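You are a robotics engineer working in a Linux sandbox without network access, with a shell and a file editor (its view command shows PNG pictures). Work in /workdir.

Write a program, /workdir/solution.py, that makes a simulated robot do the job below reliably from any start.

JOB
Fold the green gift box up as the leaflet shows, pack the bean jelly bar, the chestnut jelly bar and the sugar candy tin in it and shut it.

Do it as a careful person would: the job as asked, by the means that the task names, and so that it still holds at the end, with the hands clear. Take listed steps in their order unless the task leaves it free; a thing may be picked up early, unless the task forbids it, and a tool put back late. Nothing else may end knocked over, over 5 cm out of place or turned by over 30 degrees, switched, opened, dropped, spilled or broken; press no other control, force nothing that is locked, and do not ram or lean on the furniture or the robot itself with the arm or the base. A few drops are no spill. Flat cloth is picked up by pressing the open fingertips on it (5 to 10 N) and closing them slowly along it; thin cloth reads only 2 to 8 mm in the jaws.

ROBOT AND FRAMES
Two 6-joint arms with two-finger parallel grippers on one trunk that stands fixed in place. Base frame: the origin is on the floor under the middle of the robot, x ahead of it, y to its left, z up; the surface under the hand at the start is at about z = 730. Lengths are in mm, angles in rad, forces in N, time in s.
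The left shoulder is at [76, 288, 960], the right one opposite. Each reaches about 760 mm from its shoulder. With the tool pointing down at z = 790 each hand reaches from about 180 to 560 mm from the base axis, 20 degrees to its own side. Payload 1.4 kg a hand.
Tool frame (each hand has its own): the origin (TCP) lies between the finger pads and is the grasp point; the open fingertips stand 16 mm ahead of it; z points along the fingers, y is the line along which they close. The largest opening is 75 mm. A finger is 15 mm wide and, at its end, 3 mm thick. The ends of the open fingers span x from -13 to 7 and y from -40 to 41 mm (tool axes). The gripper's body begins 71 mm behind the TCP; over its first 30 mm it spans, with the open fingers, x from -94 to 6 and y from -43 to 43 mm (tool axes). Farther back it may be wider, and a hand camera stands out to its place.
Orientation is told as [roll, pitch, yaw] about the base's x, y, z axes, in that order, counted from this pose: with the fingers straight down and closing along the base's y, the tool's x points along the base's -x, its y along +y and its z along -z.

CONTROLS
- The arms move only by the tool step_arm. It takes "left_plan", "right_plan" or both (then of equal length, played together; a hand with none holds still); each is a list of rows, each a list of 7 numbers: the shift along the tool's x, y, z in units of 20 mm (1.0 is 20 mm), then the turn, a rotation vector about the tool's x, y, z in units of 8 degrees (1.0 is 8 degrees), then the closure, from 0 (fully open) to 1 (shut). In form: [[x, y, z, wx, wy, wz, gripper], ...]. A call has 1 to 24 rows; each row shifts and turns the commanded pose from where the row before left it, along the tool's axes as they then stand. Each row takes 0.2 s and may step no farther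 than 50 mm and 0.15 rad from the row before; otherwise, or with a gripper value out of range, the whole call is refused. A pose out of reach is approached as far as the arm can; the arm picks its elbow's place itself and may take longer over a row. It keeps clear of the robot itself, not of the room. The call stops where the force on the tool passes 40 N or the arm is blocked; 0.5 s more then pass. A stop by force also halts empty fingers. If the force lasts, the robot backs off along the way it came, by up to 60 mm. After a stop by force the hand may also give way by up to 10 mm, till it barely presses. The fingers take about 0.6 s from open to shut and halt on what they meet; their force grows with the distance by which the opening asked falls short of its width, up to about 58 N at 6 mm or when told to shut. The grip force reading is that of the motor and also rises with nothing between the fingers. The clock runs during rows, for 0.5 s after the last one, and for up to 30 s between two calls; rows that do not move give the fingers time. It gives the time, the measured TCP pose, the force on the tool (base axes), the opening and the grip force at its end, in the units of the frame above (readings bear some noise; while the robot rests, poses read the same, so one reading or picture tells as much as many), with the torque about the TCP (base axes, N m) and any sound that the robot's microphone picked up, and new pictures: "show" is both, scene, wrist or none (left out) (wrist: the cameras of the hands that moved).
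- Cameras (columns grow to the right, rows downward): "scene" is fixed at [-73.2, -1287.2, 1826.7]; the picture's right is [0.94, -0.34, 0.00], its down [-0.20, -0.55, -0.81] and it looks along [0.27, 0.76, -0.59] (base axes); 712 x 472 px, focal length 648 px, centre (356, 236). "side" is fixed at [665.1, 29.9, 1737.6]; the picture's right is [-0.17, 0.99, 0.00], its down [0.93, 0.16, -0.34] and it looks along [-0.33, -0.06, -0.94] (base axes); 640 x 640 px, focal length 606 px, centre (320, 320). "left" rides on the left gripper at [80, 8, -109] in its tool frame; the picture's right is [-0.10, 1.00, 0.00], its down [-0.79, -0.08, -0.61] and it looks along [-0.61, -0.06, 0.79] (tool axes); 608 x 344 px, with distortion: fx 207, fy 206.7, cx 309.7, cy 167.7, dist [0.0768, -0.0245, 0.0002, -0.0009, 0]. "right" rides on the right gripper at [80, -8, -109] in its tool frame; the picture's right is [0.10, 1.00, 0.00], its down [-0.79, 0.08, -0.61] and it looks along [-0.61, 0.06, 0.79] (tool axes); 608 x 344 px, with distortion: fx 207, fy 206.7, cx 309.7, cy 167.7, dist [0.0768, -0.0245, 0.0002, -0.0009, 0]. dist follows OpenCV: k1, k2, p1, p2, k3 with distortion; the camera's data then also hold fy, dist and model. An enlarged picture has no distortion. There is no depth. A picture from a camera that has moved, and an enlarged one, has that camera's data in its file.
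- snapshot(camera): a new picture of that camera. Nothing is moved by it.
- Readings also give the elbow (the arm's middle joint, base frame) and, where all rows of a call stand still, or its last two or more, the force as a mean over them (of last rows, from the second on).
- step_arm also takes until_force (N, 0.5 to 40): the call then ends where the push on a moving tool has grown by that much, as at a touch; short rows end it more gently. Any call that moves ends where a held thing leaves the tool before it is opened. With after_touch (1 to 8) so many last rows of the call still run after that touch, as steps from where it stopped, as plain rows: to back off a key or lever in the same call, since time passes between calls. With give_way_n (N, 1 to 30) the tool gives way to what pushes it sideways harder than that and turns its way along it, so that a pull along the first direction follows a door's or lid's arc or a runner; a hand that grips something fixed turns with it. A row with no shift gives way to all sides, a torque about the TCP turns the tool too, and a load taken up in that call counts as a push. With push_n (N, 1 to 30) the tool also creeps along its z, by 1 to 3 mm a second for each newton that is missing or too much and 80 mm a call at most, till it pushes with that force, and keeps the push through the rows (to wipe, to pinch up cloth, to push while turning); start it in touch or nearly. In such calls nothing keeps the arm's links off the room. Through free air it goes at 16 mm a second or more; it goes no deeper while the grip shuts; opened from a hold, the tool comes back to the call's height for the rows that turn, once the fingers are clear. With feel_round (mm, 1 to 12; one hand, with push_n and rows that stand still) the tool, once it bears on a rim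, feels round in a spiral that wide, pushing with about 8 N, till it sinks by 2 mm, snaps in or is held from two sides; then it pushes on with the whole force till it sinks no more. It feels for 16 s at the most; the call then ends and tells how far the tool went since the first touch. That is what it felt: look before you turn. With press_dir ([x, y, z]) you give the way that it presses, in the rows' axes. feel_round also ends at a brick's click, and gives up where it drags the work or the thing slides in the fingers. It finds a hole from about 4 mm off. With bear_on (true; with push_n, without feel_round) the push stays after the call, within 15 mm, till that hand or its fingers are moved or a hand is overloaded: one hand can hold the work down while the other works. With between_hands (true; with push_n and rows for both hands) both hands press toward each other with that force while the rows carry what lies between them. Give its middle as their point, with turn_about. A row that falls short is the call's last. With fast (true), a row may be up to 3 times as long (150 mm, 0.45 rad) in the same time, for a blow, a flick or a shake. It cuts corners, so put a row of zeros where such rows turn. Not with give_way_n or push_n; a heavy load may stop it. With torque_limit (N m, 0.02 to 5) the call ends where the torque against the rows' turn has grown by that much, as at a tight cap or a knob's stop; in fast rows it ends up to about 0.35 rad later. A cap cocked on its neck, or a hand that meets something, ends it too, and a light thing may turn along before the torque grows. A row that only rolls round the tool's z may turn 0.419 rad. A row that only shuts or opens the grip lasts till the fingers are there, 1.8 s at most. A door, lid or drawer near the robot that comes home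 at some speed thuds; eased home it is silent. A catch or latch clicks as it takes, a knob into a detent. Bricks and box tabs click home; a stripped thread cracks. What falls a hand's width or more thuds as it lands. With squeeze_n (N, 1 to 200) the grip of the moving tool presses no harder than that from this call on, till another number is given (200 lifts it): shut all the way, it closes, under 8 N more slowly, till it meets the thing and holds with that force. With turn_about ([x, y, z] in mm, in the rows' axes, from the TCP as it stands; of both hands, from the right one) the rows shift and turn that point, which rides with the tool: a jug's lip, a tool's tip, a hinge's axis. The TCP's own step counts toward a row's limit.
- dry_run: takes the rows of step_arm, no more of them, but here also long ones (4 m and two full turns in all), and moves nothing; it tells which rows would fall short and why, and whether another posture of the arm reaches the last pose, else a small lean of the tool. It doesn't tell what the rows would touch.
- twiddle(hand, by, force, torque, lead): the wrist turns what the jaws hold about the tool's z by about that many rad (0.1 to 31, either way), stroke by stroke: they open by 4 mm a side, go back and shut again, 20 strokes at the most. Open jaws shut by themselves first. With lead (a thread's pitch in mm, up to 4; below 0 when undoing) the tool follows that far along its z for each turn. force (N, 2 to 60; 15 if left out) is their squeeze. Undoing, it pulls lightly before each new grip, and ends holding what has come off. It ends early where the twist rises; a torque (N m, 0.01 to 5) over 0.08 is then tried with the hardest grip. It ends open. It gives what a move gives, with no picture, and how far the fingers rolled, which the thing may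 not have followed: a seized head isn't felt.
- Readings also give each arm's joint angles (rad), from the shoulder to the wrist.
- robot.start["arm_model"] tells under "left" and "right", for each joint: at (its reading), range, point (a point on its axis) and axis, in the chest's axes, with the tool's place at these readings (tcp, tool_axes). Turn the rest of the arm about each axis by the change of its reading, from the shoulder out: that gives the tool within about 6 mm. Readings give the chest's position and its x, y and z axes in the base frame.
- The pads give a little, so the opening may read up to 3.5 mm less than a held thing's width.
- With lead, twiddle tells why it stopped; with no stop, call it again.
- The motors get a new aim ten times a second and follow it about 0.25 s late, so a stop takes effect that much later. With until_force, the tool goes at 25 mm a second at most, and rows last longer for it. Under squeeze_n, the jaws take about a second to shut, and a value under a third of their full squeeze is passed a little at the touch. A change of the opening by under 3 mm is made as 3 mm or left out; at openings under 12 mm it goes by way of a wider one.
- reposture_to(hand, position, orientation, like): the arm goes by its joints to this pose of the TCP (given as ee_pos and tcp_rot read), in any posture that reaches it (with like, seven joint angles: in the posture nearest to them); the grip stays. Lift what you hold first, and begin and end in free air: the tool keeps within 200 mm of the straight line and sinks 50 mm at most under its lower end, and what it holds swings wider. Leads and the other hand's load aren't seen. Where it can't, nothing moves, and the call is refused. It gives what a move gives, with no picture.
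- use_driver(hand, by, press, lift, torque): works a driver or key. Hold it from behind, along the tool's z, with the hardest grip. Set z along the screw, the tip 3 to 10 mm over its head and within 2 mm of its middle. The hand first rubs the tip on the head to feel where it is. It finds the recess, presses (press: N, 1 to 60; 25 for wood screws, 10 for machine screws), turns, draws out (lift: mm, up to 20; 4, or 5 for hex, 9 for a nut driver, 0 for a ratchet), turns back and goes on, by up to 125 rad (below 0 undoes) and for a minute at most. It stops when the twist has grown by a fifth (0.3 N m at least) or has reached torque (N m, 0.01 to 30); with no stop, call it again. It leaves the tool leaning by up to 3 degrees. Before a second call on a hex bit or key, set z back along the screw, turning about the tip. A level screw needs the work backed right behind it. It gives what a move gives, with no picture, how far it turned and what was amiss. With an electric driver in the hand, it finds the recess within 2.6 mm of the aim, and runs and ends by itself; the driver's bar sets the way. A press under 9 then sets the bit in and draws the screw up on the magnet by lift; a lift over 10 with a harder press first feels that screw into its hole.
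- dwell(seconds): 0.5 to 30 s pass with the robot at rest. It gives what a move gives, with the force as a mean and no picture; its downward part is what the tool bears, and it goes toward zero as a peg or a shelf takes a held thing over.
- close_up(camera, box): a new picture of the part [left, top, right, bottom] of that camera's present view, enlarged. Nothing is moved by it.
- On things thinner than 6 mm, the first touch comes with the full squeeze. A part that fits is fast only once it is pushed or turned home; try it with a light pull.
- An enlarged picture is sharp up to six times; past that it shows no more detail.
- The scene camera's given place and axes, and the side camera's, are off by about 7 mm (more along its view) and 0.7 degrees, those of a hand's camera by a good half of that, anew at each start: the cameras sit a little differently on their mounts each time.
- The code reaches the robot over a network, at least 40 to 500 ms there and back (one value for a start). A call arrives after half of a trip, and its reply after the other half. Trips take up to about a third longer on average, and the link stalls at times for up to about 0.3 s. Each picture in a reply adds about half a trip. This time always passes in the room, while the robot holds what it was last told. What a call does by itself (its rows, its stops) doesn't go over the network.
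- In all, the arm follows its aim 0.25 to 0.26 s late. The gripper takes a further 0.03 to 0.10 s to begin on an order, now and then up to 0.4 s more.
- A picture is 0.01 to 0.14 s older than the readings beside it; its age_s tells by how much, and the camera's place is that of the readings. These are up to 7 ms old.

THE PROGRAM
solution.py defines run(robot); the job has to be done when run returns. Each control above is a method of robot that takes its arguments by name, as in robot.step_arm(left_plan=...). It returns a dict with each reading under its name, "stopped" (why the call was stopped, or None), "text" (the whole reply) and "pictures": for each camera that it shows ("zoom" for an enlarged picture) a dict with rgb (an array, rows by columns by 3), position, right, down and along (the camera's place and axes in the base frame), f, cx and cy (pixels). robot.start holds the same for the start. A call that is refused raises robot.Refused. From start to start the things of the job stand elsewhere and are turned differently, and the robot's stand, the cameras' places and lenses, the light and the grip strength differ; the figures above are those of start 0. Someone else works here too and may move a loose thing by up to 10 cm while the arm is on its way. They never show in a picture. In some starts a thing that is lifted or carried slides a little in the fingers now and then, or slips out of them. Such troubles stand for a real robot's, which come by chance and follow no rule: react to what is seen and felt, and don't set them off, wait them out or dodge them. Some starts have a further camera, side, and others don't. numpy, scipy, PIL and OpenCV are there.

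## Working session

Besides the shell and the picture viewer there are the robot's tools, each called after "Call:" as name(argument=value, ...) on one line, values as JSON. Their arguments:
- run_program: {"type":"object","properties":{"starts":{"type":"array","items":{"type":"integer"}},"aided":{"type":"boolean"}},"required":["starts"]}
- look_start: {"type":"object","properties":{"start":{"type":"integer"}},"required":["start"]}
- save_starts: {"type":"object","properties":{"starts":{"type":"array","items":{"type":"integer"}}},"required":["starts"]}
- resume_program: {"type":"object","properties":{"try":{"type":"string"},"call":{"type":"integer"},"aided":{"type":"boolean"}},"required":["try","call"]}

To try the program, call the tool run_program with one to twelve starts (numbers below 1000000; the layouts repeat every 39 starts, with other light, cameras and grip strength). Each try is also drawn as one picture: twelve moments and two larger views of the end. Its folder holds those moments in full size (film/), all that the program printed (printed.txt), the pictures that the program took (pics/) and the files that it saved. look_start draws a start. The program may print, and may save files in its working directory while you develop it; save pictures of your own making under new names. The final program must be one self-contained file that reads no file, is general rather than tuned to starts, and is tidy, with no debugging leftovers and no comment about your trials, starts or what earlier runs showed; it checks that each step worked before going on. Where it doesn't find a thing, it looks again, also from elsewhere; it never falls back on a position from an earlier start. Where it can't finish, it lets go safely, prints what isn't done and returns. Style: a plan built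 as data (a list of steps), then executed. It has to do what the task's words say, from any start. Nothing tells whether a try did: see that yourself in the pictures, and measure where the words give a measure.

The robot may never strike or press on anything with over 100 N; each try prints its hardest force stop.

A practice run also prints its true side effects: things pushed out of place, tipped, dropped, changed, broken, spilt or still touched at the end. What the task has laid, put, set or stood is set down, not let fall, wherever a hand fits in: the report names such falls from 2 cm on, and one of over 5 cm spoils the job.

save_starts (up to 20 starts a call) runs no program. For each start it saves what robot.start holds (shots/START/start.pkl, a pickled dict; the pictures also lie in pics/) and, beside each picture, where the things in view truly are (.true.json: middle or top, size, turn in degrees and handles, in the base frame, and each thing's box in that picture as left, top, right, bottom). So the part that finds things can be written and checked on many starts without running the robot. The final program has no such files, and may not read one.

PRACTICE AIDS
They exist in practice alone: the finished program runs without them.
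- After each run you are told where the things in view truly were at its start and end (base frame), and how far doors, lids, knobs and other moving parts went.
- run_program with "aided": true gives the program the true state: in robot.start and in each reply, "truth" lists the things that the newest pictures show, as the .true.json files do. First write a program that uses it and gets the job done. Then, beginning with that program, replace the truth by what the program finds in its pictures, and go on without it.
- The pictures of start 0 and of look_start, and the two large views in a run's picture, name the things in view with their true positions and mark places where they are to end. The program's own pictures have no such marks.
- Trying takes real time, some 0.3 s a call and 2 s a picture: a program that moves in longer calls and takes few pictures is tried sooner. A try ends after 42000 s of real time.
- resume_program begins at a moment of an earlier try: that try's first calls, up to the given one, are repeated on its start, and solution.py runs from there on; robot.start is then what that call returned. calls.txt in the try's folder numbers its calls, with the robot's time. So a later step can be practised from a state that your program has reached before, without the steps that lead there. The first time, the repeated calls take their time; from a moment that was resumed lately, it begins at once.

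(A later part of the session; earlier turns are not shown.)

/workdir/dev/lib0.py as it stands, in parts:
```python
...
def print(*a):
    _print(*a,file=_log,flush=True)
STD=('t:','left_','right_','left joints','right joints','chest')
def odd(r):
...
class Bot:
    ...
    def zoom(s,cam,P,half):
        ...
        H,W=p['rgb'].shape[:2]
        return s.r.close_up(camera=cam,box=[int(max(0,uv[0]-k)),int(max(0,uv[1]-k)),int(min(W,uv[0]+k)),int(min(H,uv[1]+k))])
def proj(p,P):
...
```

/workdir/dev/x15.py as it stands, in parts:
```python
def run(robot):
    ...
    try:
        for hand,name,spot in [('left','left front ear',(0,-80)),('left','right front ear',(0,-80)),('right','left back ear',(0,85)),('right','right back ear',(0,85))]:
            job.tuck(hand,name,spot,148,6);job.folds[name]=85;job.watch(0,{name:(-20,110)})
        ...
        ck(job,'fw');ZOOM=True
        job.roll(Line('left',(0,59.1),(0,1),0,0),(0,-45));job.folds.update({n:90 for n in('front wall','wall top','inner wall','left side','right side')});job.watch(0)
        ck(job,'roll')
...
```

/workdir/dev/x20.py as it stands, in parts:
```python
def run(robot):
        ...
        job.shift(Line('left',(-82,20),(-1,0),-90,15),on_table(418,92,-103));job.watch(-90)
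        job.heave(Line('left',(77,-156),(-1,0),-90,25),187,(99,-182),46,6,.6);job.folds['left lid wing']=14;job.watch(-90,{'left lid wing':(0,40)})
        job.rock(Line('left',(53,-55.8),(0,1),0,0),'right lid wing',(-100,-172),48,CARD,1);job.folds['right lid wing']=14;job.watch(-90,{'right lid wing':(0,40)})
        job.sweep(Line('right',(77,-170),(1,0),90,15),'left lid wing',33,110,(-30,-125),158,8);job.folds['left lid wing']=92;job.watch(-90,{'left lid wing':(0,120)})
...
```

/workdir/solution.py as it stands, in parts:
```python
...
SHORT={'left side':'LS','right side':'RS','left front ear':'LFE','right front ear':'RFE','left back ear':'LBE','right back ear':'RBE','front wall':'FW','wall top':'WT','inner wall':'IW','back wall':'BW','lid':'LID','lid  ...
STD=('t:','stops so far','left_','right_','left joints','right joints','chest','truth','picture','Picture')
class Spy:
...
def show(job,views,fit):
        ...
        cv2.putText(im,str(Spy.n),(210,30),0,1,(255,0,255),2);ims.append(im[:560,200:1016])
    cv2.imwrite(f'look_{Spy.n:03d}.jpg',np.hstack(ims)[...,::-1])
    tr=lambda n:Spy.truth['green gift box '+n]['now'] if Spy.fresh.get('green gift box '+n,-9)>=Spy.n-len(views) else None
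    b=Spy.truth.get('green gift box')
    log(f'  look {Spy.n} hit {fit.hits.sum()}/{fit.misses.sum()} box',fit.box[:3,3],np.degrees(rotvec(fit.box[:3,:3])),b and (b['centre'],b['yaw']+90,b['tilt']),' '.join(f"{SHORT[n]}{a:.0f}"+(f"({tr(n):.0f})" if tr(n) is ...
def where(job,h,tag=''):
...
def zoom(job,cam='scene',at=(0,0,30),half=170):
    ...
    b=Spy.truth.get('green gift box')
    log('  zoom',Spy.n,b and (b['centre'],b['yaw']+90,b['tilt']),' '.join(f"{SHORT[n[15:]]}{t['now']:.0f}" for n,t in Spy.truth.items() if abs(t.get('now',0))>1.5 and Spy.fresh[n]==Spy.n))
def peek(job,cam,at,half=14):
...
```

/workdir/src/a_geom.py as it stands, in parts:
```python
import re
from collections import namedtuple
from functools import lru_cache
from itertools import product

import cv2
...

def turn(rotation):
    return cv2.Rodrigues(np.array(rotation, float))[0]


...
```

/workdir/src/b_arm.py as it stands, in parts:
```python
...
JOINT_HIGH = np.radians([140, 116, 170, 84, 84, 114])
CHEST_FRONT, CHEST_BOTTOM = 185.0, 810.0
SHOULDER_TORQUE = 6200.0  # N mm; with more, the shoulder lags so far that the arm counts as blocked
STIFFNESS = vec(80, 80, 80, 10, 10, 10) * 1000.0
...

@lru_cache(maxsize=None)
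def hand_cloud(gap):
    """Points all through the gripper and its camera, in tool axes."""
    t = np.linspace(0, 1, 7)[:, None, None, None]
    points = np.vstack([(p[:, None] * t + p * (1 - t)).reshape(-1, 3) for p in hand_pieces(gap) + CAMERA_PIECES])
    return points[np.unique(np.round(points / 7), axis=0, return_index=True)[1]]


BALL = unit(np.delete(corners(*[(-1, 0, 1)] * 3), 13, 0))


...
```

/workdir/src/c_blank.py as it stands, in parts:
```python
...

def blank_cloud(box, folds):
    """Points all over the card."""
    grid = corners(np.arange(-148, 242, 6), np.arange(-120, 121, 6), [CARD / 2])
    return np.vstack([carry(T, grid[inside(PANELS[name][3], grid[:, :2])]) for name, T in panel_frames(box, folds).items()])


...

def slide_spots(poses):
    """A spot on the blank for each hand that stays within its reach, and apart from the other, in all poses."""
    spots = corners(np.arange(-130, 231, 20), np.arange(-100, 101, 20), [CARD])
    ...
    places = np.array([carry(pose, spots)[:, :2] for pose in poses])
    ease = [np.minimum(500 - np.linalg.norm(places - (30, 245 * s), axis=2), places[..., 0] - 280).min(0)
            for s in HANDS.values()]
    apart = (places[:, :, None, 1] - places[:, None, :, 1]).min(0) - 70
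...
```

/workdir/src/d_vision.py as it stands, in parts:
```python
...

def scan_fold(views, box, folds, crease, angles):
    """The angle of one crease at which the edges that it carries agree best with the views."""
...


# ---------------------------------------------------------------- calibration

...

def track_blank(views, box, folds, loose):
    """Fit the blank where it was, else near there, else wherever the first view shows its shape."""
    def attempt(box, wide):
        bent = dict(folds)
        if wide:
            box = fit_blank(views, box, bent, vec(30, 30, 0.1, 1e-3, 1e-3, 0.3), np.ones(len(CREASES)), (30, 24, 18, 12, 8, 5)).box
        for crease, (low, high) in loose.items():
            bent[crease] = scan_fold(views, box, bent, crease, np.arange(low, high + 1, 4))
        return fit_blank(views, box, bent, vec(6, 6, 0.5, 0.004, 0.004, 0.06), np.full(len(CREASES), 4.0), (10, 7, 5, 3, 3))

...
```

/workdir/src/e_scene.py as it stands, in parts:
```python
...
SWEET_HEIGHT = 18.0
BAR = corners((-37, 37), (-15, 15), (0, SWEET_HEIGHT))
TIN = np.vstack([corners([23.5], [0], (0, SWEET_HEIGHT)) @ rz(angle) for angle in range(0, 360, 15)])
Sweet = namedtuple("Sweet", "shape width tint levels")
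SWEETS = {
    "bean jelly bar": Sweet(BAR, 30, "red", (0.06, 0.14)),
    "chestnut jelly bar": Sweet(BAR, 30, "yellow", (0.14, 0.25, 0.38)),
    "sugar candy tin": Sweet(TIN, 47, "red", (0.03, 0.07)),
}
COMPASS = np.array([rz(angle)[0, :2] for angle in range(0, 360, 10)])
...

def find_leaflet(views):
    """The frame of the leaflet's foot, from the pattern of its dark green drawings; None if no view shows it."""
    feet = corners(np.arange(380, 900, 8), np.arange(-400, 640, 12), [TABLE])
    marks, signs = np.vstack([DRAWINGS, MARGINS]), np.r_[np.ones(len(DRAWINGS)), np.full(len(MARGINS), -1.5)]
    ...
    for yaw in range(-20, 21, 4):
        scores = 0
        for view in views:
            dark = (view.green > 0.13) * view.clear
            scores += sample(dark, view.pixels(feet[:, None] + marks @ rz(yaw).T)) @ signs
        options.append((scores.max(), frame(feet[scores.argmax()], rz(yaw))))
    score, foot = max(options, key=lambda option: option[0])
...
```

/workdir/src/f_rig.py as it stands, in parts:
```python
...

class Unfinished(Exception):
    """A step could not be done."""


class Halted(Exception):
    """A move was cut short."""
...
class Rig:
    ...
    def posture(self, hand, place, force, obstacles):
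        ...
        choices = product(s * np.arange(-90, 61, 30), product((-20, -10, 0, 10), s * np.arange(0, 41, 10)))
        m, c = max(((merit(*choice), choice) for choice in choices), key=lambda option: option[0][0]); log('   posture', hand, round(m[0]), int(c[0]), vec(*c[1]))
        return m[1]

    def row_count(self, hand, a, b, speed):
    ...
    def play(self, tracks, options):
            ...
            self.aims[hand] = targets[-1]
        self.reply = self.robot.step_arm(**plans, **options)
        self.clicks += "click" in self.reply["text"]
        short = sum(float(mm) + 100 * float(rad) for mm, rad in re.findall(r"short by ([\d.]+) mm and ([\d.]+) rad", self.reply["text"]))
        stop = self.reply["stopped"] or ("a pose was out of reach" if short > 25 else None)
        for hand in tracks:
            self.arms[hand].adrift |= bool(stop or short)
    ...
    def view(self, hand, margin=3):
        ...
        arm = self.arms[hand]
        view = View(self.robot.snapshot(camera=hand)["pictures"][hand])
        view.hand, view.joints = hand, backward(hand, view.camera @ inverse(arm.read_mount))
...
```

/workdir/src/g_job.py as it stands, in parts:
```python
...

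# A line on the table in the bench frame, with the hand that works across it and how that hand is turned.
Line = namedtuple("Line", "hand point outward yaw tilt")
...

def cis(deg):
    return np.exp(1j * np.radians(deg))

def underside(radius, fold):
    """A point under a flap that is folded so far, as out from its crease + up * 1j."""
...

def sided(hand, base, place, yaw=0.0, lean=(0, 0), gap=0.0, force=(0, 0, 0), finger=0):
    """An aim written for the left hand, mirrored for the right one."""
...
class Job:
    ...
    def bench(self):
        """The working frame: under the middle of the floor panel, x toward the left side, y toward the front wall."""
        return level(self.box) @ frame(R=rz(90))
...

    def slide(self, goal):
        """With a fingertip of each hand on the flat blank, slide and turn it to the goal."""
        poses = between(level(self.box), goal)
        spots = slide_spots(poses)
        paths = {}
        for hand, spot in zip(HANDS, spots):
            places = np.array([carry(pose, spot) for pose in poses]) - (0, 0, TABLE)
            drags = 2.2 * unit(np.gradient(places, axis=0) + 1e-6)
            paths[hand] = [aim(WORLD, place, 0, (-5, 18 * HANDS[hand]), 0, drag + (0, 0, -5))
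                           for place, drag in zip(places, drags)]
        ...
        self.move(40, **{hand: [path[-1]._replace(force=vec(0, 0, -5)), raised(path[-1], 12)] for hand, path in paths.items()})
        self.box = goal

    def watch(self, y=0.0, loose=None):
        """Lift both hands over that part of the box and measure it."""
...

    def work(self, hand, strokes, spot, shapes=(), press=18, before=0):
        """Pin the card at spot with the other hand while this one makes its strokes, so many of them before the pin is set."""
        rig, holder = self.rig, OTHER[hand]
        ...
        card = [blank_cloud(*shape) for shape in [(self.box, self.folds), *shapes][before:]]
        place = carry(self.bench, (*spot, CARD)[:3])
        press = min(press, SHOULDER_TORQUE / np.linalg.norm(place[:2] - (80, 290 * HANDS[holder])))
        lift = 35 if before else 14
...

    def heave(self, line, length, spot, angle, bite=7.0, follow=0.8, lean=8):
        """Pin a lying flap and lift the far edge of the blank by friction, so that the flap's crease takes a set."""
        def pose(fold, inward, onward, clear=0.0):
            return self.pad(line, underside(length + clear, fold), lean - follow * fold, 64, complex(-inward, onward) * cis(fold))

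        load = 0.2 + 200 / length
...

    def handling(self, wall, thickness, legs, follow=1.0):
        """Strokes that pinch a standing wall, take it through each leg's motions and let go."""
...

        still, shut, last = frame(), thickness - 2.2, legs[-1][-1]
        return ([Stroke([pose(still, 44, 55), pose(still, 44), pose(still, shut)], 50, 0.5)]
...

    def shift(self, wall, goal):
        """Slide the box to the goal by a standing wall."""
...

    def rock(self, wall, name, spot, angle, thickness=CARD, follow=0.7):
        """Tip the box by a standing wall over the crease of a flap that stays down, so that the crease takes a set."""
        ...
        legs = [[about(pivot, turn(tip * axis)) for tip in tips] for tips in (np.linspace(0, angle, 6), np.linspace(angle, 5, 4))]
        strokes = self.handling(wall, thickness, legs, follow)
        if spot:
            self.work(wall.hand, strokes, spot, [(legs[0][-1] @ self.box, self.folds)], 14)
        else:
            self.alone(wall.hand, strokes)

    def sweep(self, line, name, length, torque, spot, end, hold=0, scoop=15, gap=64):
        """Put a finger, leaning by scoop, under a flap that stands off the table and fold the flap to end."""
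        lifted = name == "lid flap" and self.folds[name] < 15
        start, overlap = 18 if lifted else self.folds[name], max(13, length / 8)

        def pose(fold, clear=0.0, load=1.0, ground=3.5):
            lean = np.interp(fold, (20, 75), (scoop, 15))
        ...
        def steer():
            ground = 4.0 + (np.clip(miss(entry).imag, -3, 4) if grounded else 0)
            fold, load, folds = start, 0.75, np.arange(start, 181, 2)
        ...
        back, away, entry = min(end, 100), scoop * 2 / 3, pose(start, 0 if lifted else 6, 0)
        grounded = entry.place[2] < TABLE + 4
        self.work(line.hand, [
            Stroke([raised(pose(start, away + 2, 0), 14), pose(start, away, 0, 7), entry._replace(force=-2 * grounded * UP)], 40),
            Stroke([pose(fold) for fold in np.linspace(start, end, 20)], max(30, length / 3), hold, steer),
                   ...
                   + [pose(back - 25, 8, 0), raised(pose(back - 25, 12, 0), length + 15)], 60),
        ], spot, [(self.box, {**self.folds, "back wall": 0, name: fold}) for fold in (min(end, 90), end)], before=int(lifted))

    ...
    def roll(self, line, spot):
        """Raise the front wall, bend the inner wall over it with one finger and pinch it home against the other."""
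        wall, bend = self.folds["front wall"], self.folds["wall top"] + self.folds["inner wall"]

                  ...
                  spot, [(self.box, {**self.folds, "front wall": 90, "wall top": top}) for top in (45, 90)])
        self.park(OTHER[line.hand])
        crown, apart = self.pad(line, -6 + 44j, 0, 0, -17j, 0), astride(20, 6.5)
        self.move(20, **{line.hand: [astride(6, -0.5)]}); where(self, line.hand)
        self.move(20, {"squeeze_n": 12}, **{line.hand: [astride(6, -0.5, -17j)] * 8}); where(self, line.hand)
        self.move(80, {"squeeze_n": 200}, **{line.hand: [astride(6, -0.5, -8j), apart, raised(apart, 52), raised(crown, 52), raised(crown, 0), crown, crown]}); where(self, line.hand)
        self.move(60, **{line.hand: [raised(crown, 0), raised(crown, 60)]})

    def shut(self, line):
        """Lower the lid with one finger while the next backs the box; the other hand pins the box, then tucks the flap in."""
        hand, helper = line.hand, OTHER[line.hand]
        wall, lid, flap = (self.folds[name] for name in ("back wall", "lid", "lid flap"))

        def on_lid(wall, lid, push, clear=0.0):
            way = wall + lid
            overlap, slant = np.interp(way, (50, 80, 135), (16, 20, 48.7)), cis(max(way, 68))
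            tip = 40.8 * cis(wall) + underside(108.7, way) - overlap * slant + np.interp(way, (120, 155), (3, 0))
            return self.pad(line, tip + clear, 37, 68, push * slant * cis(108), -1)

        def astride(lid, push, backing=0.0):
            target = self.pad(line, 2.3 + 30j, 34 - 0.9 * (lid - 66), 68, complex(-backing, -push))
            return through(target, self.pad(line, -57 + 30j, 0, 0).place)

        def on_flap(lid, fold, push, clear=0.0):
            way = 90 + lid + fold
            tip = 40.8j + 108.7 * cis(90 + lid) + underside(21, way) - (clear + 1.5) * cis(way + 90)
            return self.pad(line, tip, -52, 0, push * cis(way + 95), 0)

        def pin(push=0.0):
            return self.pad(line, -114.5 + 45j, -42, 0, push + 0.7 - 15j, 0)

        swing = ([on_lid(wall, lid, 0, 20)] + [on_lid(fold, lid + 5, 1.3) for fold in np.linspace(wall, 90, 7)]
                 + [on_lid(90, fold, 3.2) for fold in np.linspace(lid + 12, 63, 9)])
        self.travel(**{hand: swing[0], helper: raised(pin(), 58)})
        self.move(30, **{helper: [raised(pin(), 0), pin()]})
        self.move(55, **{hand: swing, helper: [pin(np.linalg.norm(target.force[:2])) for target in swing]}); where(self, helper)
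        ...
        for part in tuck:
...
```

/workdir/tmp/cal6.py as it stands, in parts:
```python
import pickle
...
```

View /workdir/tmp/a.png

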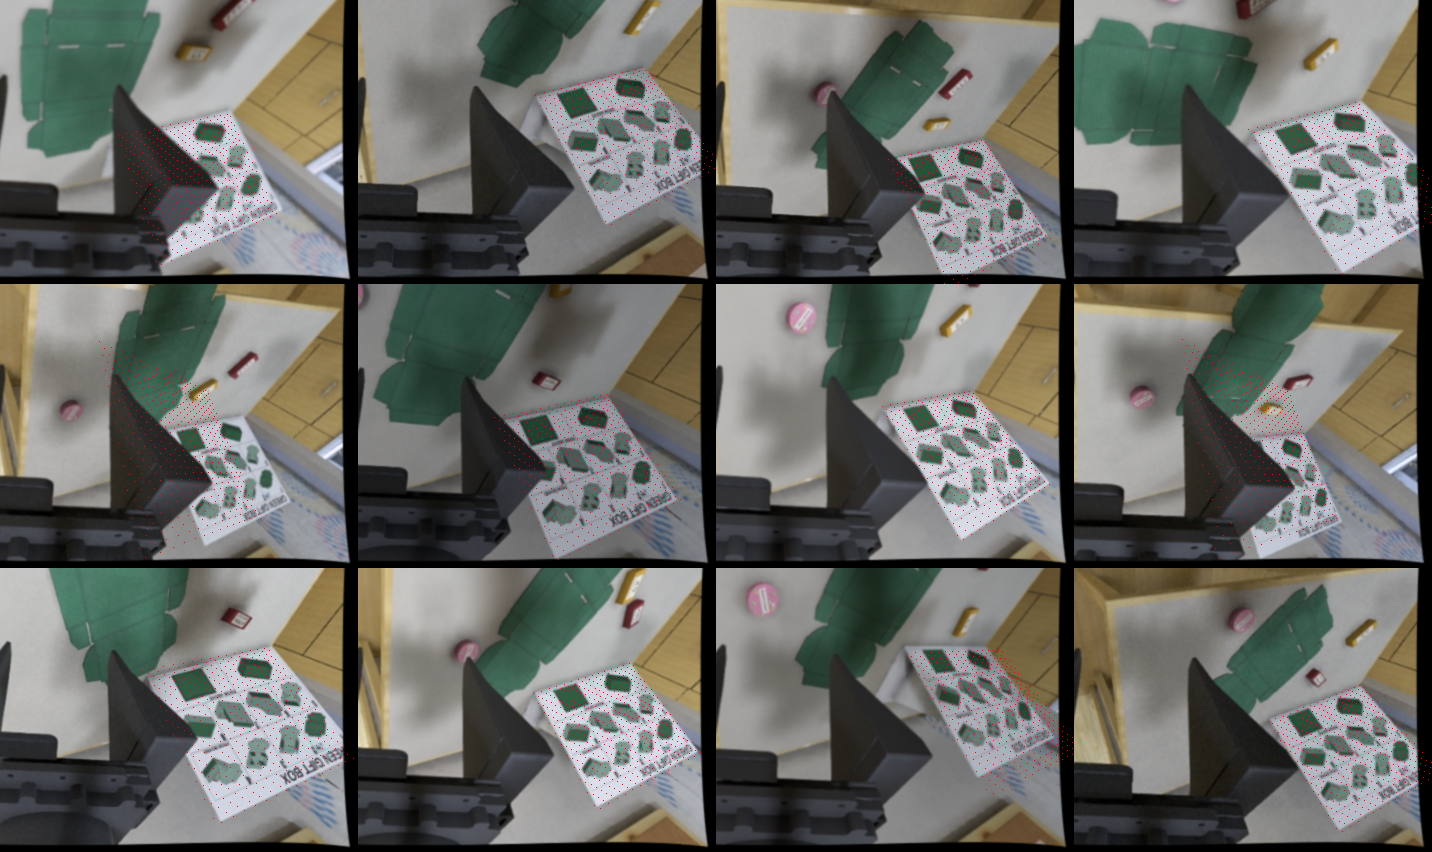

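```bash
cd /workdir && cp src/g_job.py dev/old_job.py && rm src/g_job.py && python3 - <<'E'
s=open('src/e_scene.py').read()
s=s.replace('''def find_leaflet(views):
    """The frame of the leaflet's foot, from the pattern of its dark green drawings; None if no view shows it."""
    feet''','''def find_leaflet(views, box):
    """The frame of the leaflet's foot, from the pattern of its dark green drawings; None if no view shows it."""
    for view in views:
        view.hide(blank_cloud(box, FLAT), 5)
    feet''')
s=s.replace('''        scores = 0
        for view in views:
            dark = (view.green > 0.13) * view.clear
            scores += sample(dark, view.pixels(feet[:, None] + marks @ rz(yaw).T)) @ signs
''','''        points = feet[:, None] + marks @ rz(yaw).T
        scores = sum(sample((view.green > 0.13) * view.clear, view.pixels(points)) @ signs for view in views)
''')
s+='''def leaflet_gap(foot, points):
    """How far these points keep from the leaflet's easel."""
    if foot is None:
        return np.inf
    x, y, z = carry(inverse(foot), points).T
    return np.max([z * SLOPE[0] - x * SLOPE[2], np.abs(y) - 215, z - 275], 0).min()


def map_cells(points):
    cells = np.round((points[:, :2] - (MAP_X[0, 0], MAP_Y[0, 0])) / CELL).astype(int)
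    return tuple(np.clip(cells, 0, np.subtract(MAP_X.shape, 1)).T)


def lift_needed(obstacles, points):
    """How far the points have to be raised to pass over the obstacles."""
    relief = np.full(MAP_X.shape, TABLE)
    np.maximum.at(relief, map_cells(obstacles), obstacles[:, 2])
    return (cv2.dilate(relief, np.ones((5, 5)))[map_cells(points)] - points[:, 2]).max()


'''
s=s.replace('''BAR = corners((-37, 37), (-15, 15), (0, SWEET_HEIGHT))
TIN = np.vstack([corners([23.5], [0], (0, SWEET_HEIGHT)) @ rz(angle) for angle in range(0, 360, 15)])
Sweet = namedtuple("Sweet", "shape width tint levels")
SWEETS = {
    "bean jelly bar": Sweet(BAR, 30, "red", (0.06, 0.14)),
    "chestnut jelly bar": Sweet(BAR, 30, "yellow", (0.14, 0.25, 0.38)),
    "sugar candy tin": Sweet(TIN, 47, "red", (0.03, 0.07)),
}''','''BAR = corners(np.linspace(-37, 37, 13), np.linspace(-15, 15, 5), (0, SWEET_HEIGHT))
TIN = np.vstack([corners((12, 23.5), [0], (0, SWEET_HEIGHT)) @ rz(angle) for angle in range(0, 360, 15)])
# A sweet looks the same when turned by its period; its berth is its place in the box, in the bench frame.
Sweet = namedtuple("Sweet", "shape width period tint levels berth")
SWEETS = {
    "bean jelly bar": Sweet(BAR, 30, 180, "red", (0.06, 0.14), (27, -23, CARD)),
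    "chestnut jelly bar": Sweet(BAR, 30, 180, "yellow", (0.14, 0.25, 0.38), (27, 16, CARD)),
    "sugar candy tin": Sweet(TIN, 47, 30, "red", (0.03, 0.07), (-40, -4, CARD)),
}''')
open('src/e_scene.py','w').write(s)

s=open('src/b_arm.py').read()
s=s.replace("CHEST_FRONT, CHEST_BOTTOM = 185.0, 810.0","CHEST_FRONT, CHEST_BOTTOM = 185.0, 810.0\nSHOULDERS = {hand: vec(80, 290 * s) for hand, s in HANDS.items()}")
open('src/b_arm.py','w').write(s)

s=open('src/c_blank.py').read()
s=s.replace('''def blank_cloud(box, folds):
    """Points all over the card."""
    grid = corners(np.arange(-148, 242, 6), np.arange(-120, 121, 6), [CARD / 2])
    return np.vstack([carry(T, grid[inside(PANELS[name][3], grid[:, :2])]) for name, T in panel_frames(box, folds).items()])
''','''@lru_cache(maxsize=None)
def panel_cloud(name):
    grid = corners(np.arange(-148, 242, 6), np.arange(-120, 121, 6), [CARD / 2])
    return grid[inside(PANELS[name][3], grid[:, :2])]


def blank_cloud(box, folds):
    """Points all over the card."""
    return np.vstack([carry(T, panel_cloud(name)) for name, T in panel_frames(box, folds).items()])
''')
s=s.replace('''def slide_spots(poses):
    """A spot on the blank for each hand that stays within its reach, and apart from the other, in all poses."""''','''def slide_spots(poses, front):
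    """A spot on the blank for each hand that stays on the table, within reach and apart from the other in all poses."""''')
s=s.replace('''    ease = [np.minimum(500 - np.linalg.norm(places - (30, 245 * s), axis=2), places[..., 0] - 280).min(0)
            for s in HANDS.values()]''','''    ahead = np.minimum(places[..., 0] - 280, 4 * (places[..., 0] - front - 20))
    ease = [np.minimum(500 - np.linalg.norm(places - (30, 245 * s), axis=2), ahead).min(0) for s in HANDS.values()]''')
open('src/c_blank.py','w').write(s+'\n')

s=open('src/f_rig.py').read()
s=s.replace('''        m, c = max(((merit(*choice), choice) for choice in choices), key=lambda option: option[0][0]); log('   posture', hand, round(m[0]), int(c[0]), vec(*c[1]))
        return m[1]
''','''        return best(merit(*choice) for choice in choices)[1]
''')
s=s.replace('''class Unfinished(Exception):
    """A step could not be done."""


''','')
s=s.replace('''        self.reply = self.robot.step_arm(**plans, **options)
''','''        try:
            self.reply = self.robot.step_arm(**plans, **options)
        except self.robot.Refused as refusal:
            self.reply = {**self.reply, "text": "", "stopped": str(refusal)}
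''')
open('src/f_rig.py','w').write(s.rstrip()+'\n\n\n')

s=open('src/a_geom.py').read()
s=s.replace('''def turn(rotation):''','''def best(options):
    """Of tuples that begin with a merit, the one with the highest."""
    return max(options, key=lambda option: option[0])


def cis(deg):
    return np.exp(1j * np.radians(deg))


def turn(rotation):''')
s=s.replace("from collections import namedtuple","from collections import Counter, namedtuple").replace("from itertools import product","from itertools import product\nfrom operator import methodcaller as call")
open('src/a_geom.py','w').write(s)

s=open('src/d_vision.py').read()
a=s.index('def scan_fold');b=s.index('# ---------------------------------------------------------------- calibration')
s=s[:a]+'''def likeliest_folds(views, box, folds, guesses):
    """The folds, changed by that guess with which the edges that move agree best with the views."""
    chosen = CARRIED_BY[:, [CREASES.index(crease) for crease in guesses[0]]].any(1)[EDGE_PANEL]

    def merit(bent):
        matches = [match_edges(view, view.camera, panel_frames(box, bent), 4, chosen) for view in views]
        return sum(np.where(m.found, 1 - np.abs(m.offset) / 3, -0.5).sum() for m in matches)

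    return max(({**folds, **guess} for guess in guesses), key=merit)


'''+s[b:]
s=s.replace('def track_blank(views, box, folds, loose):','def track_blank(views, box, folds, guesses):')
s=s.replace('''        bent = dict(folds)
        if wide:
            box = fit_blank(views, box, bent, vec(30, 30, 0.1, 1e-3, 1e-3, 0.3), np.ones(len(CREASES)), (30, 24, 18, 12, 8, 5)).box
        for crease, (low, high) in loose.items():
            bent[crease] = scan_fold(views, box, bent, crease, np.arange(low, high + 1, 4))
''','''        if wide:
            box = fit_blank(views, box, folds, vec(30, 30, 0.1, 1e-3, 1e-3, 0.3), np.ones(len(CREASES)), (30, 24, 18, 12, 8, 5)).box
        bent = likeliest_folds(views, box, folds, guesses) if guesses else folds
''')
open('src/d_vision.py','w').write(s.rstrip()+'\n\n\n')
E
cat > src/g_bench.py <<'E'
# ---------------------------------------------------------------- the workplace

OTHER = {"left": "right", "right": "left"}
PARKED = ((340, 270, 190), 0, (5, 20))
OVERVIEW = [((300, 190, 170), 0, (28, 0)), PARKED]
LOOKOUTS = [((400, 70, 175), -20, (0, 0)), ((400, 400, 175), 20, (0, 0)), ((480, 220, 175), -75, (-12, 0)),
            ((300, 400, 175), 0, (25, 0)), *OVERVIEW, ((330, -30, 175), -30, (15, 0)), ((520, 330, 175), 0, (-25, 0))]
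SURVEY = [((0, 100, 130), 0, (15, 10)), ((-20, 70, 100), -75, (0, -5)),
          ((20, -10, 90), -15, (-20, 30)), ((-10, 50, 100), 55, (5, 25))]


def patch(us, vs):
    return corners(np.linspace(*us, 40), np.linspace(*vs, 40), [0])


# Where the box lies to be worked on: its x on the table and over the table's edge, as functions of that edge's x,
# its y and yaw, the part of the table that the fingers need, and the corners of the room that the hands need.
Station = namedtuple("Station", "fronts xs y yaw area room")
STATIONS = [
    Station((256, 275, 276, 290, 325, 380), (386, 405, 376, 386, 392, 430), 76, -76,
            patch((-190, 115), (-158, 158)), vec((-112, 128, 0), (-45, 145, 0), (-150, 165, 110), (-190, 30, 0))),
    Station((262, 275, 276, 292, 350, 380), (418, 431, 403, 418, 418, 445), 92, -103,
            np.vstack([patch((-100, 215), (-142, 142)), patch((215, 322), (-10, 72))]), vec((-62, 90, 0), (-180, 105, 50))),
]


def sided(hand, base, place, yaw, lean):
    """An aim with open jaws, written for the left hand and mirrored for the right one."""
    s = HANDS[hand]
    return aim(base, vec(*place) * (1, s, 1), s * yaw, (lean[0], s * lean[1]), JAWS)


class Workplace:
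    """What is known of the table and the things on it, and the moves that find it out."""

    def __init__(self, robot):
        self.rig = Rig(robot)
        self.box, self.folds, self.sweets = None, dict(FLAT), {}
        self.front = self.right = self.leaflet = None
        self.stations, self.in_sight = [], False

    @property
    def bench(self):
        """The working frame: under the middle of the floor panel, x toward the left side, y toward the front wall."""
        return level(self.box) @ frame(R=rz(90))

    def at(self, *place_and_posture):
        return aim(self.bench, *place_and_posture)

    def move(self, speed, options=None, **paths):
        self.rig.move(paths, speed, **(options or {}))

    def headroom(self):
        return max(75, blank_cloud(frame(), self.folds)[:, 2].max() + 30)

    def travel(self, **targets):
        """Go up, across above the card and down to the targets, swinging as wide as keeps the hands apart."""
        def route(width):
            paths = {}
            for hand, target in targets.items():
                start, end = (raised(via, self.headroom()) for via in (self.rig.aims[hand], target))
                wide = [via._replace(place=blend(start, end, t).place + (0, width * HANDS[hand], 0))
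                        for via, t in ((start, 0.1), (end, 0.9))]
                paths[hand] = [self.rig.eased(hand, via) for via in [start] + wide * bool(width) + [end, target]]
            return self.rig.clearance(paths), paths

        routes = []
        for width in (0, 30, 60, 100, 150):
            routes.append(route(width))
            if routes[-1][0] > 14:
                break
        self.move(160, **best(routes)[1])

    def park(self, *hands):
        targets = {hand: sided(hand, WORLD, *PARKED) for hand in hands}
        away = {hand: target for hand, target in targets.items() if not np.allclose(target.place, self.rig.aims[hand].place)}
        if away:
            self.travel(**away)
        for hand in hands:
            self.rig.anchor(hand)

    def let_go(self):
        """Open the jaws a little and take both hands straight up and away."""
        for _ in range(3):
            self.rig.aims = {hand: self.rig.reached(hand) for hand in HANDS}
            loose = {hand: target._replace(gap=min(JAWS, target.gap + 10)) for hand, target in self.rig.aims.items()}
            try:
                self.move(50, {"squeeze_n": 200}, **{hand: [target, self.rig.eased(hand, raised(target, 70))]
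                                                     for hand, target in loose.items()})
                return self.park(*HANDS)
            except Halted:
                continue

    def survey(self):
        """Find the flat blank, use it as a target to learn where the hands truly are, and map the table."""
        rig, views = self.rig, []
        for lookout in OVERVIEW:
            self.travel(**{hand: sided(hand, WORLD, *lookout) for hand in HANDS})
            views += [rig.view(hand, 10) for hand in HANDS]
        sightings = list(filter(None, (sight_blank(view, search_blank(view)) for view in views)))
        seen = [level(view.camera @ inverse(relative)) for view, relative, _ in sightings[:1]]
        middle = frame(np.clip(carry(seen[0] if seen else WORLD, (30, 0, 0)), (370, -70, TABLE), (430, 70, TABLE)))
        for hand in HANDS:
            for lookout in SURVEY:
                self.move(160, **{hand: [rig.eased(hand, sided(hand, middle, *lookout))]})
                view = rig.view(hand, 10)
                views.append(view)
                sightings += filter(None, [sight_blank(view, seen) or sight_blank(view, search_blank(view))])
            self.park(hand)
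        if min(sum(view.hand == hand for view, _, _ in sightings) for hand in HANDS) < 4:
            return
        view, relative, _ = sightings[0]
        box, _ = calibrate(rig.arms, sightings, level(view.camera @ inverse(relative)), [])
        groups = [[view for view in views if view.hand == hand] for hand in HANDS]
        for _ in range(2):
            marks = [(group[0], finger_marks(rig.arms[group[0].hand], group)) for group in groups]
            box, misfit = calibrate(rig.arms, sightings, box, marks)
        rig.aims = {hand: rig.reached(hand) for hand in HANDS}
        if misfit.max() < 12:
            for view in views:
                view.camera = rig.arms[view.hand].tool(view.joints) @ rig.arms[view.hand].mount()
            self.box, self.in_sight = box, True
            self.notice(views)
            self.front, self.right = find_table(views)
            self.leaflet = find_leaflet([view for group in groups for view in group[1:3]], box)
            self.stations = [self.settled(station) for station in STATIONS]

    def surveyed(self):
        return self.box is not None

    def settled(self, station):
        """The box's pose at a station, drawn back from the leaflet as far as it takes."""
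        def merit(back, right):
            pose = on_table(np.interp(self.front, station.fronts, station.xs) - back, station.y - right, station.yaw)
            return min(leaflet_gap(self.leaflet, carry(pose, station.room)), 18) - (back + right) / 10, pose

        return best(merit(*shift) for shift in product(range(0, 41, 5), range(0, 101, 10)))[1]

    def notice(self, views):
        """Note the sweets that these views show in new places."""
        for name, sweet in SWEETS.items():
            pose = find_sweet(views, sweet)
            if pose is not None and (name not in self.sweets or np.linalg.norm((pose - self.sweets[name])[:2, 3]) > 15):
                self.sweets[name] = pose

    def look(self, hands, guesses=()):
        """Measure the box anew from these hands; guesses are the ways in which its folds may have changed."""
        views = [self.rig.view(hand) for hand in hands]
        fit = track_blank(views, self.box, self.folds, guesses)
        self.in_sight = trusted(fit)
        if self.in_sight:
            self.box, self.folds = fit.box, fit.folds
        self.notice(views)

    def tour(self):
        """Take the hands in turn to each place that overlooks a part of the table."""
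        for lookout, hand in product(LOOKOUTS, HANDS):
            target = self.rig.eased(hand, sided(hand, WORLD, *lookout))
            if leaflet_gap(self.leaflet, self.rig.bulk(hand, target)) > 25:
                self.park(OTHER[hand])
                self.travel(**{hand: target})
                yield hand

    def watch(self, y=0.0, guesses=()):
        """Lift both hands over that part of the box and measure it; look round for it if it is not there."""
        base = frame(np.clip(carry(self.bench, (0, y, 0)), (350, -70, TABLE), (425, 100, TABLE)))
        height = max(155, self.headroom() + 25)
        self.travel(**{hand: sided(hand, base, (-15 * HANDS[hand], 85, height), 0, (10, 14)) for hand in HANDS})
        for hand in HANDS:
            self.rig.anchor(hand)
        self.look(HANDS, guesses)
        lookouts = self.tour()
        while not self.in_sight and (hand := next(lookouts, None)):
            self.look([hand], guesses)

    def seek(self, name):
        """Look round the table till that sweet shows."""
        for hand in self.tour():
            self.notice([self.rig.view(hand)])
            if name in self.sweets:
                break

    def knows(self, name):
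        return name in self.sweets


E
cat > src/h_pack.py <<'E'
# ---------------------------------------------------------------- moving the sweets

SQUEEZE = 4.5


def holding(pose, gap, pitch, offset, roll=0):
    """The aim with which the jaws stand astride a sweet."""
    return aim(pose, (offset - 3, 0, 4.5 + gap / 2 * abs(cis(roll).imag)), 0, (pitch, roll), gap)


class Packer(Workplace):
    def obstacles(self, name):
        """Points over the card and the other sweets."""
        others = [carry(pose, SWEETS[other].shape) for other, pose in self.sweets.items() if other != name]
        return np.vstack([blank_cloud(self.box, self.folds)] + others)

    def hand_for(self, name):
        left, right = (np.linalg.norm(self.sweets[name][:2, 3] - SHOULDERS[hand]) for hand in HANDS)
        return "left" if left < max(right, 460) else "right"

    def grasp(self, hand, name, goal, period):
        """The easiest aims to take a sweet and to set it down at the goal, turned by any multiple of period."""
        sweet, obstacles = SWEETS[name], self.obstacles(name)
        tree = cKDTree(obstacles[obstacles[:, 2] > TABLE + 2 * CARD])

        def merit(pose, angle, gap, hold, roll=0):
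            target = holding(pose @ frame(R=rz(angle)), sweet.width + gap, *hold, roll)
            points = carry(tool_frame(target), hand_cloud(target.gap))
            room = min(self.rig.room(hand, raised(target, height)) for height in (0, 55))
            clear = min(2 * tree.query(points, distance_upper_bound=9)[0].min() - 6, leaflet_gap(self.leaflet, points) - 10)
            return min(room, clear, 8) - abs(roll) / 4 + gap / 8 - abs(wrap(yaw_of(pose) + angle)) / 60, target

        def pair(hold):
            take = best(merit(self.sweets[name], angle, gap, hold, roll) for angle in range(0, 360, sweet.period)
                        for gap, roll in ((24, 0), (12, 0), (24, -10), (24, 10), (24, -20), (24, 20)))
            put = best(merit(goal, angle, 7, hold) for angle in range(0, 360, period))
            return take[0] + put[0] - abs(hold[0]) / 8 - abs(hold[1]) / 4, take[1], put[1], hold

        offsets = (0, -20, 20) if sweet.shape is BAR else (0,)
        return best(map(pair, product((0, -12, -24, 15, 28), offsets)))[1:]

    def approach(self, hand, name, goal, period):
        """Bring the hand over a sweet and look again, till it lies as it was last seen."""
        self.park(OTHER[hand])
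        for _ in range(4):
            above = raised(self.grasp(hand, name, goal, period)[0], 65)
            self.travel(**{hand: above._replace(gap=JAWS)})
            self.inspect(hand, name)
            take, put, hold = self.grasp(hand, name, goal, period)
            if np.linalg.norm((take.place - above.place)[:2]) < 15 and np.abs(take.axes - above.axes).max() < 0.6:
                return take, put, hold
        raise Halted(f"the {name} does not lie still")

    def inspect(self, hand, name):
        pose = find_sweet([self.rig.view(hand)], SWEETS[name])
        if pose is None:
            del self.sweets[name]
            raise Halted(f"the {name} is not where it was")
        self.sweets[name] = pose

    def passage(self, hand, name, take, put, hold):
        """The lowest way over the table on which a held sweet and the hand pass all else."""
        sweet, obstacles = SWEETS[name], self.obstacles(name)
        load = np.vstack([hand_cloud(sweet.width), carry(inverse(tool_frame(holding(frame(), 0, *hold))), sweet.shape)])
        halfway = blend(take, put, 0.5)

        def route(place):
            via = halfway._replace(place=vec(*place[:2], take.place[2]))
            swept = np.vstack([carry(tool_frame(blend(a, b, t)), load)
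                               for a, b in ((take, via), (via, put)) for t in np.linspace(0, 1, 25)])
            lift = lift_needed(obstacles, swept) + 8
            path = [target._replace(place=target.place + lift * UP, gap=0) for target in (take, via, put)]
            cost = 3 * max(0, self.front + 25 - place[0]) - 3 * min(0, self.rig.room(hand, self.rig.eased(hand, path[1])))
            return -lift - cost - np.linalg.norm(place - halfway.place) / 30, path

        places = [halfway.place, *carry(self.bench, [(-125, -45, 0), (125, -45, 0)])]
        return [self.rig.eased(hand, target) for target in best(map(route, places))[1]]

    def transfer(self, hand, name, goal, period):
        """Take a sweet lightly, carry it low and set it down at the goal."""
        take, put, hold = self.approach(hand, name, goal, period)
        path, width = self.passage(hand, name, take, put, hold), SWEETS[name].width
        self.move(70, **{hand: [raised(take, 30), take]})
        self.move(40, {"squeeze_n": SQUEEZE}, **{hand: [take._replace(gap=0)] * 4})
        if not -6 < self.rig.gap(hand) - width < 4:
            raise Halted(f"the {name} is not in the jaws")
        self.move(90, {"carrying": True}, **{hand: path})
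        self.move(45, {"carrying": True}, **{hand: [put._replace(gap=0), put._replace(gap=0, force=-1.5 * UP)]})
        self.move(60, **{hand: [put] * 3})
        self.move(80, {"squeeze_n": 200}, **{hand: [self.rig.eased(hand, raised(put, height)._replace(gap=gap))
                                                    for height, gap in ((55, put.gap), (75, JAWS))]})
        self.inspect(hand, name)

    def working_area(self, first):
        """A search tree of the table's points that the card and the fingers need from that station on."""
        poses = [level(self.box)] + self.stations[first:]
        points = [blank_cloud(pose, self.folds) for leg in zip(poses, poses[1:]) for pose in between(*leg)]
        points += [carry(pose, station.area) for pose, station in zip(poses[1:], STATIONS[first:])]
        return cKDTree(np.vstack(points)[:, :2])

    def in_the_way(self, first):
        area = self.working_area(first)
        return [name for name, pose in self.sweets.items() if area.query(carry(pose, SWEETS[name].shape)[:, :2])[0].min() < 12]

    def way_clear(self, first):
        return not self.in_the_way(first)

    def set_aside(self, first):
        """Move a sweet that lies in the way to the nearest free place."""
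        name = self.in_the_way(first)[0]
        hand, radius = self.hand_for(name), np.linalg.norm(SWEETS[name].shape[:, :2], axis=1).max()
        spots = corners(np.arange(max(self.front + radius + 15, 270), 640, 8),
                        np.arange(self.right + radius + 15, self.right + TABLE_WIDTH - 60, 8), [TABLE])
        others = [carry(pose, SWEETS[other].shape) for other, pose in self.sweets.items() if other != name]
        easel = [] if self.leaflet is None else [carry(self.leaflet, LEAFLET - (30, 0, 0))]
        trees = [self.working_area(first)] + [cKDTree(points[:, :2]) for points in others + easel]
        free = np.min([tree.query(spots[:, :2])[0] for tree in trees], 0) - radius
        stretch = np.maximum(np.linalg.norm(spots[:, :2] - SHOULDERS[hand], axis=1) - 440, 0)
        merit = 15 * np.minimum(free, 28) - stretch ** 2 / 20 - np.linalg.norm(spots - self.sweets[name][:3, 3], axis=1)
        self.transfer(hand, name, frame(spots[merit.argmax()]), 30)

    def pack(self, name):
        sweet = SWEETS[name]
        self.transfer(self.hand_for(name), name, self.bench @ frame(sweet.berth), sweet.period)

    def packed(self, name):
        """Whether that sweet was last seen within a few mm of its berth."""
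        sweet = SWEETS[name]
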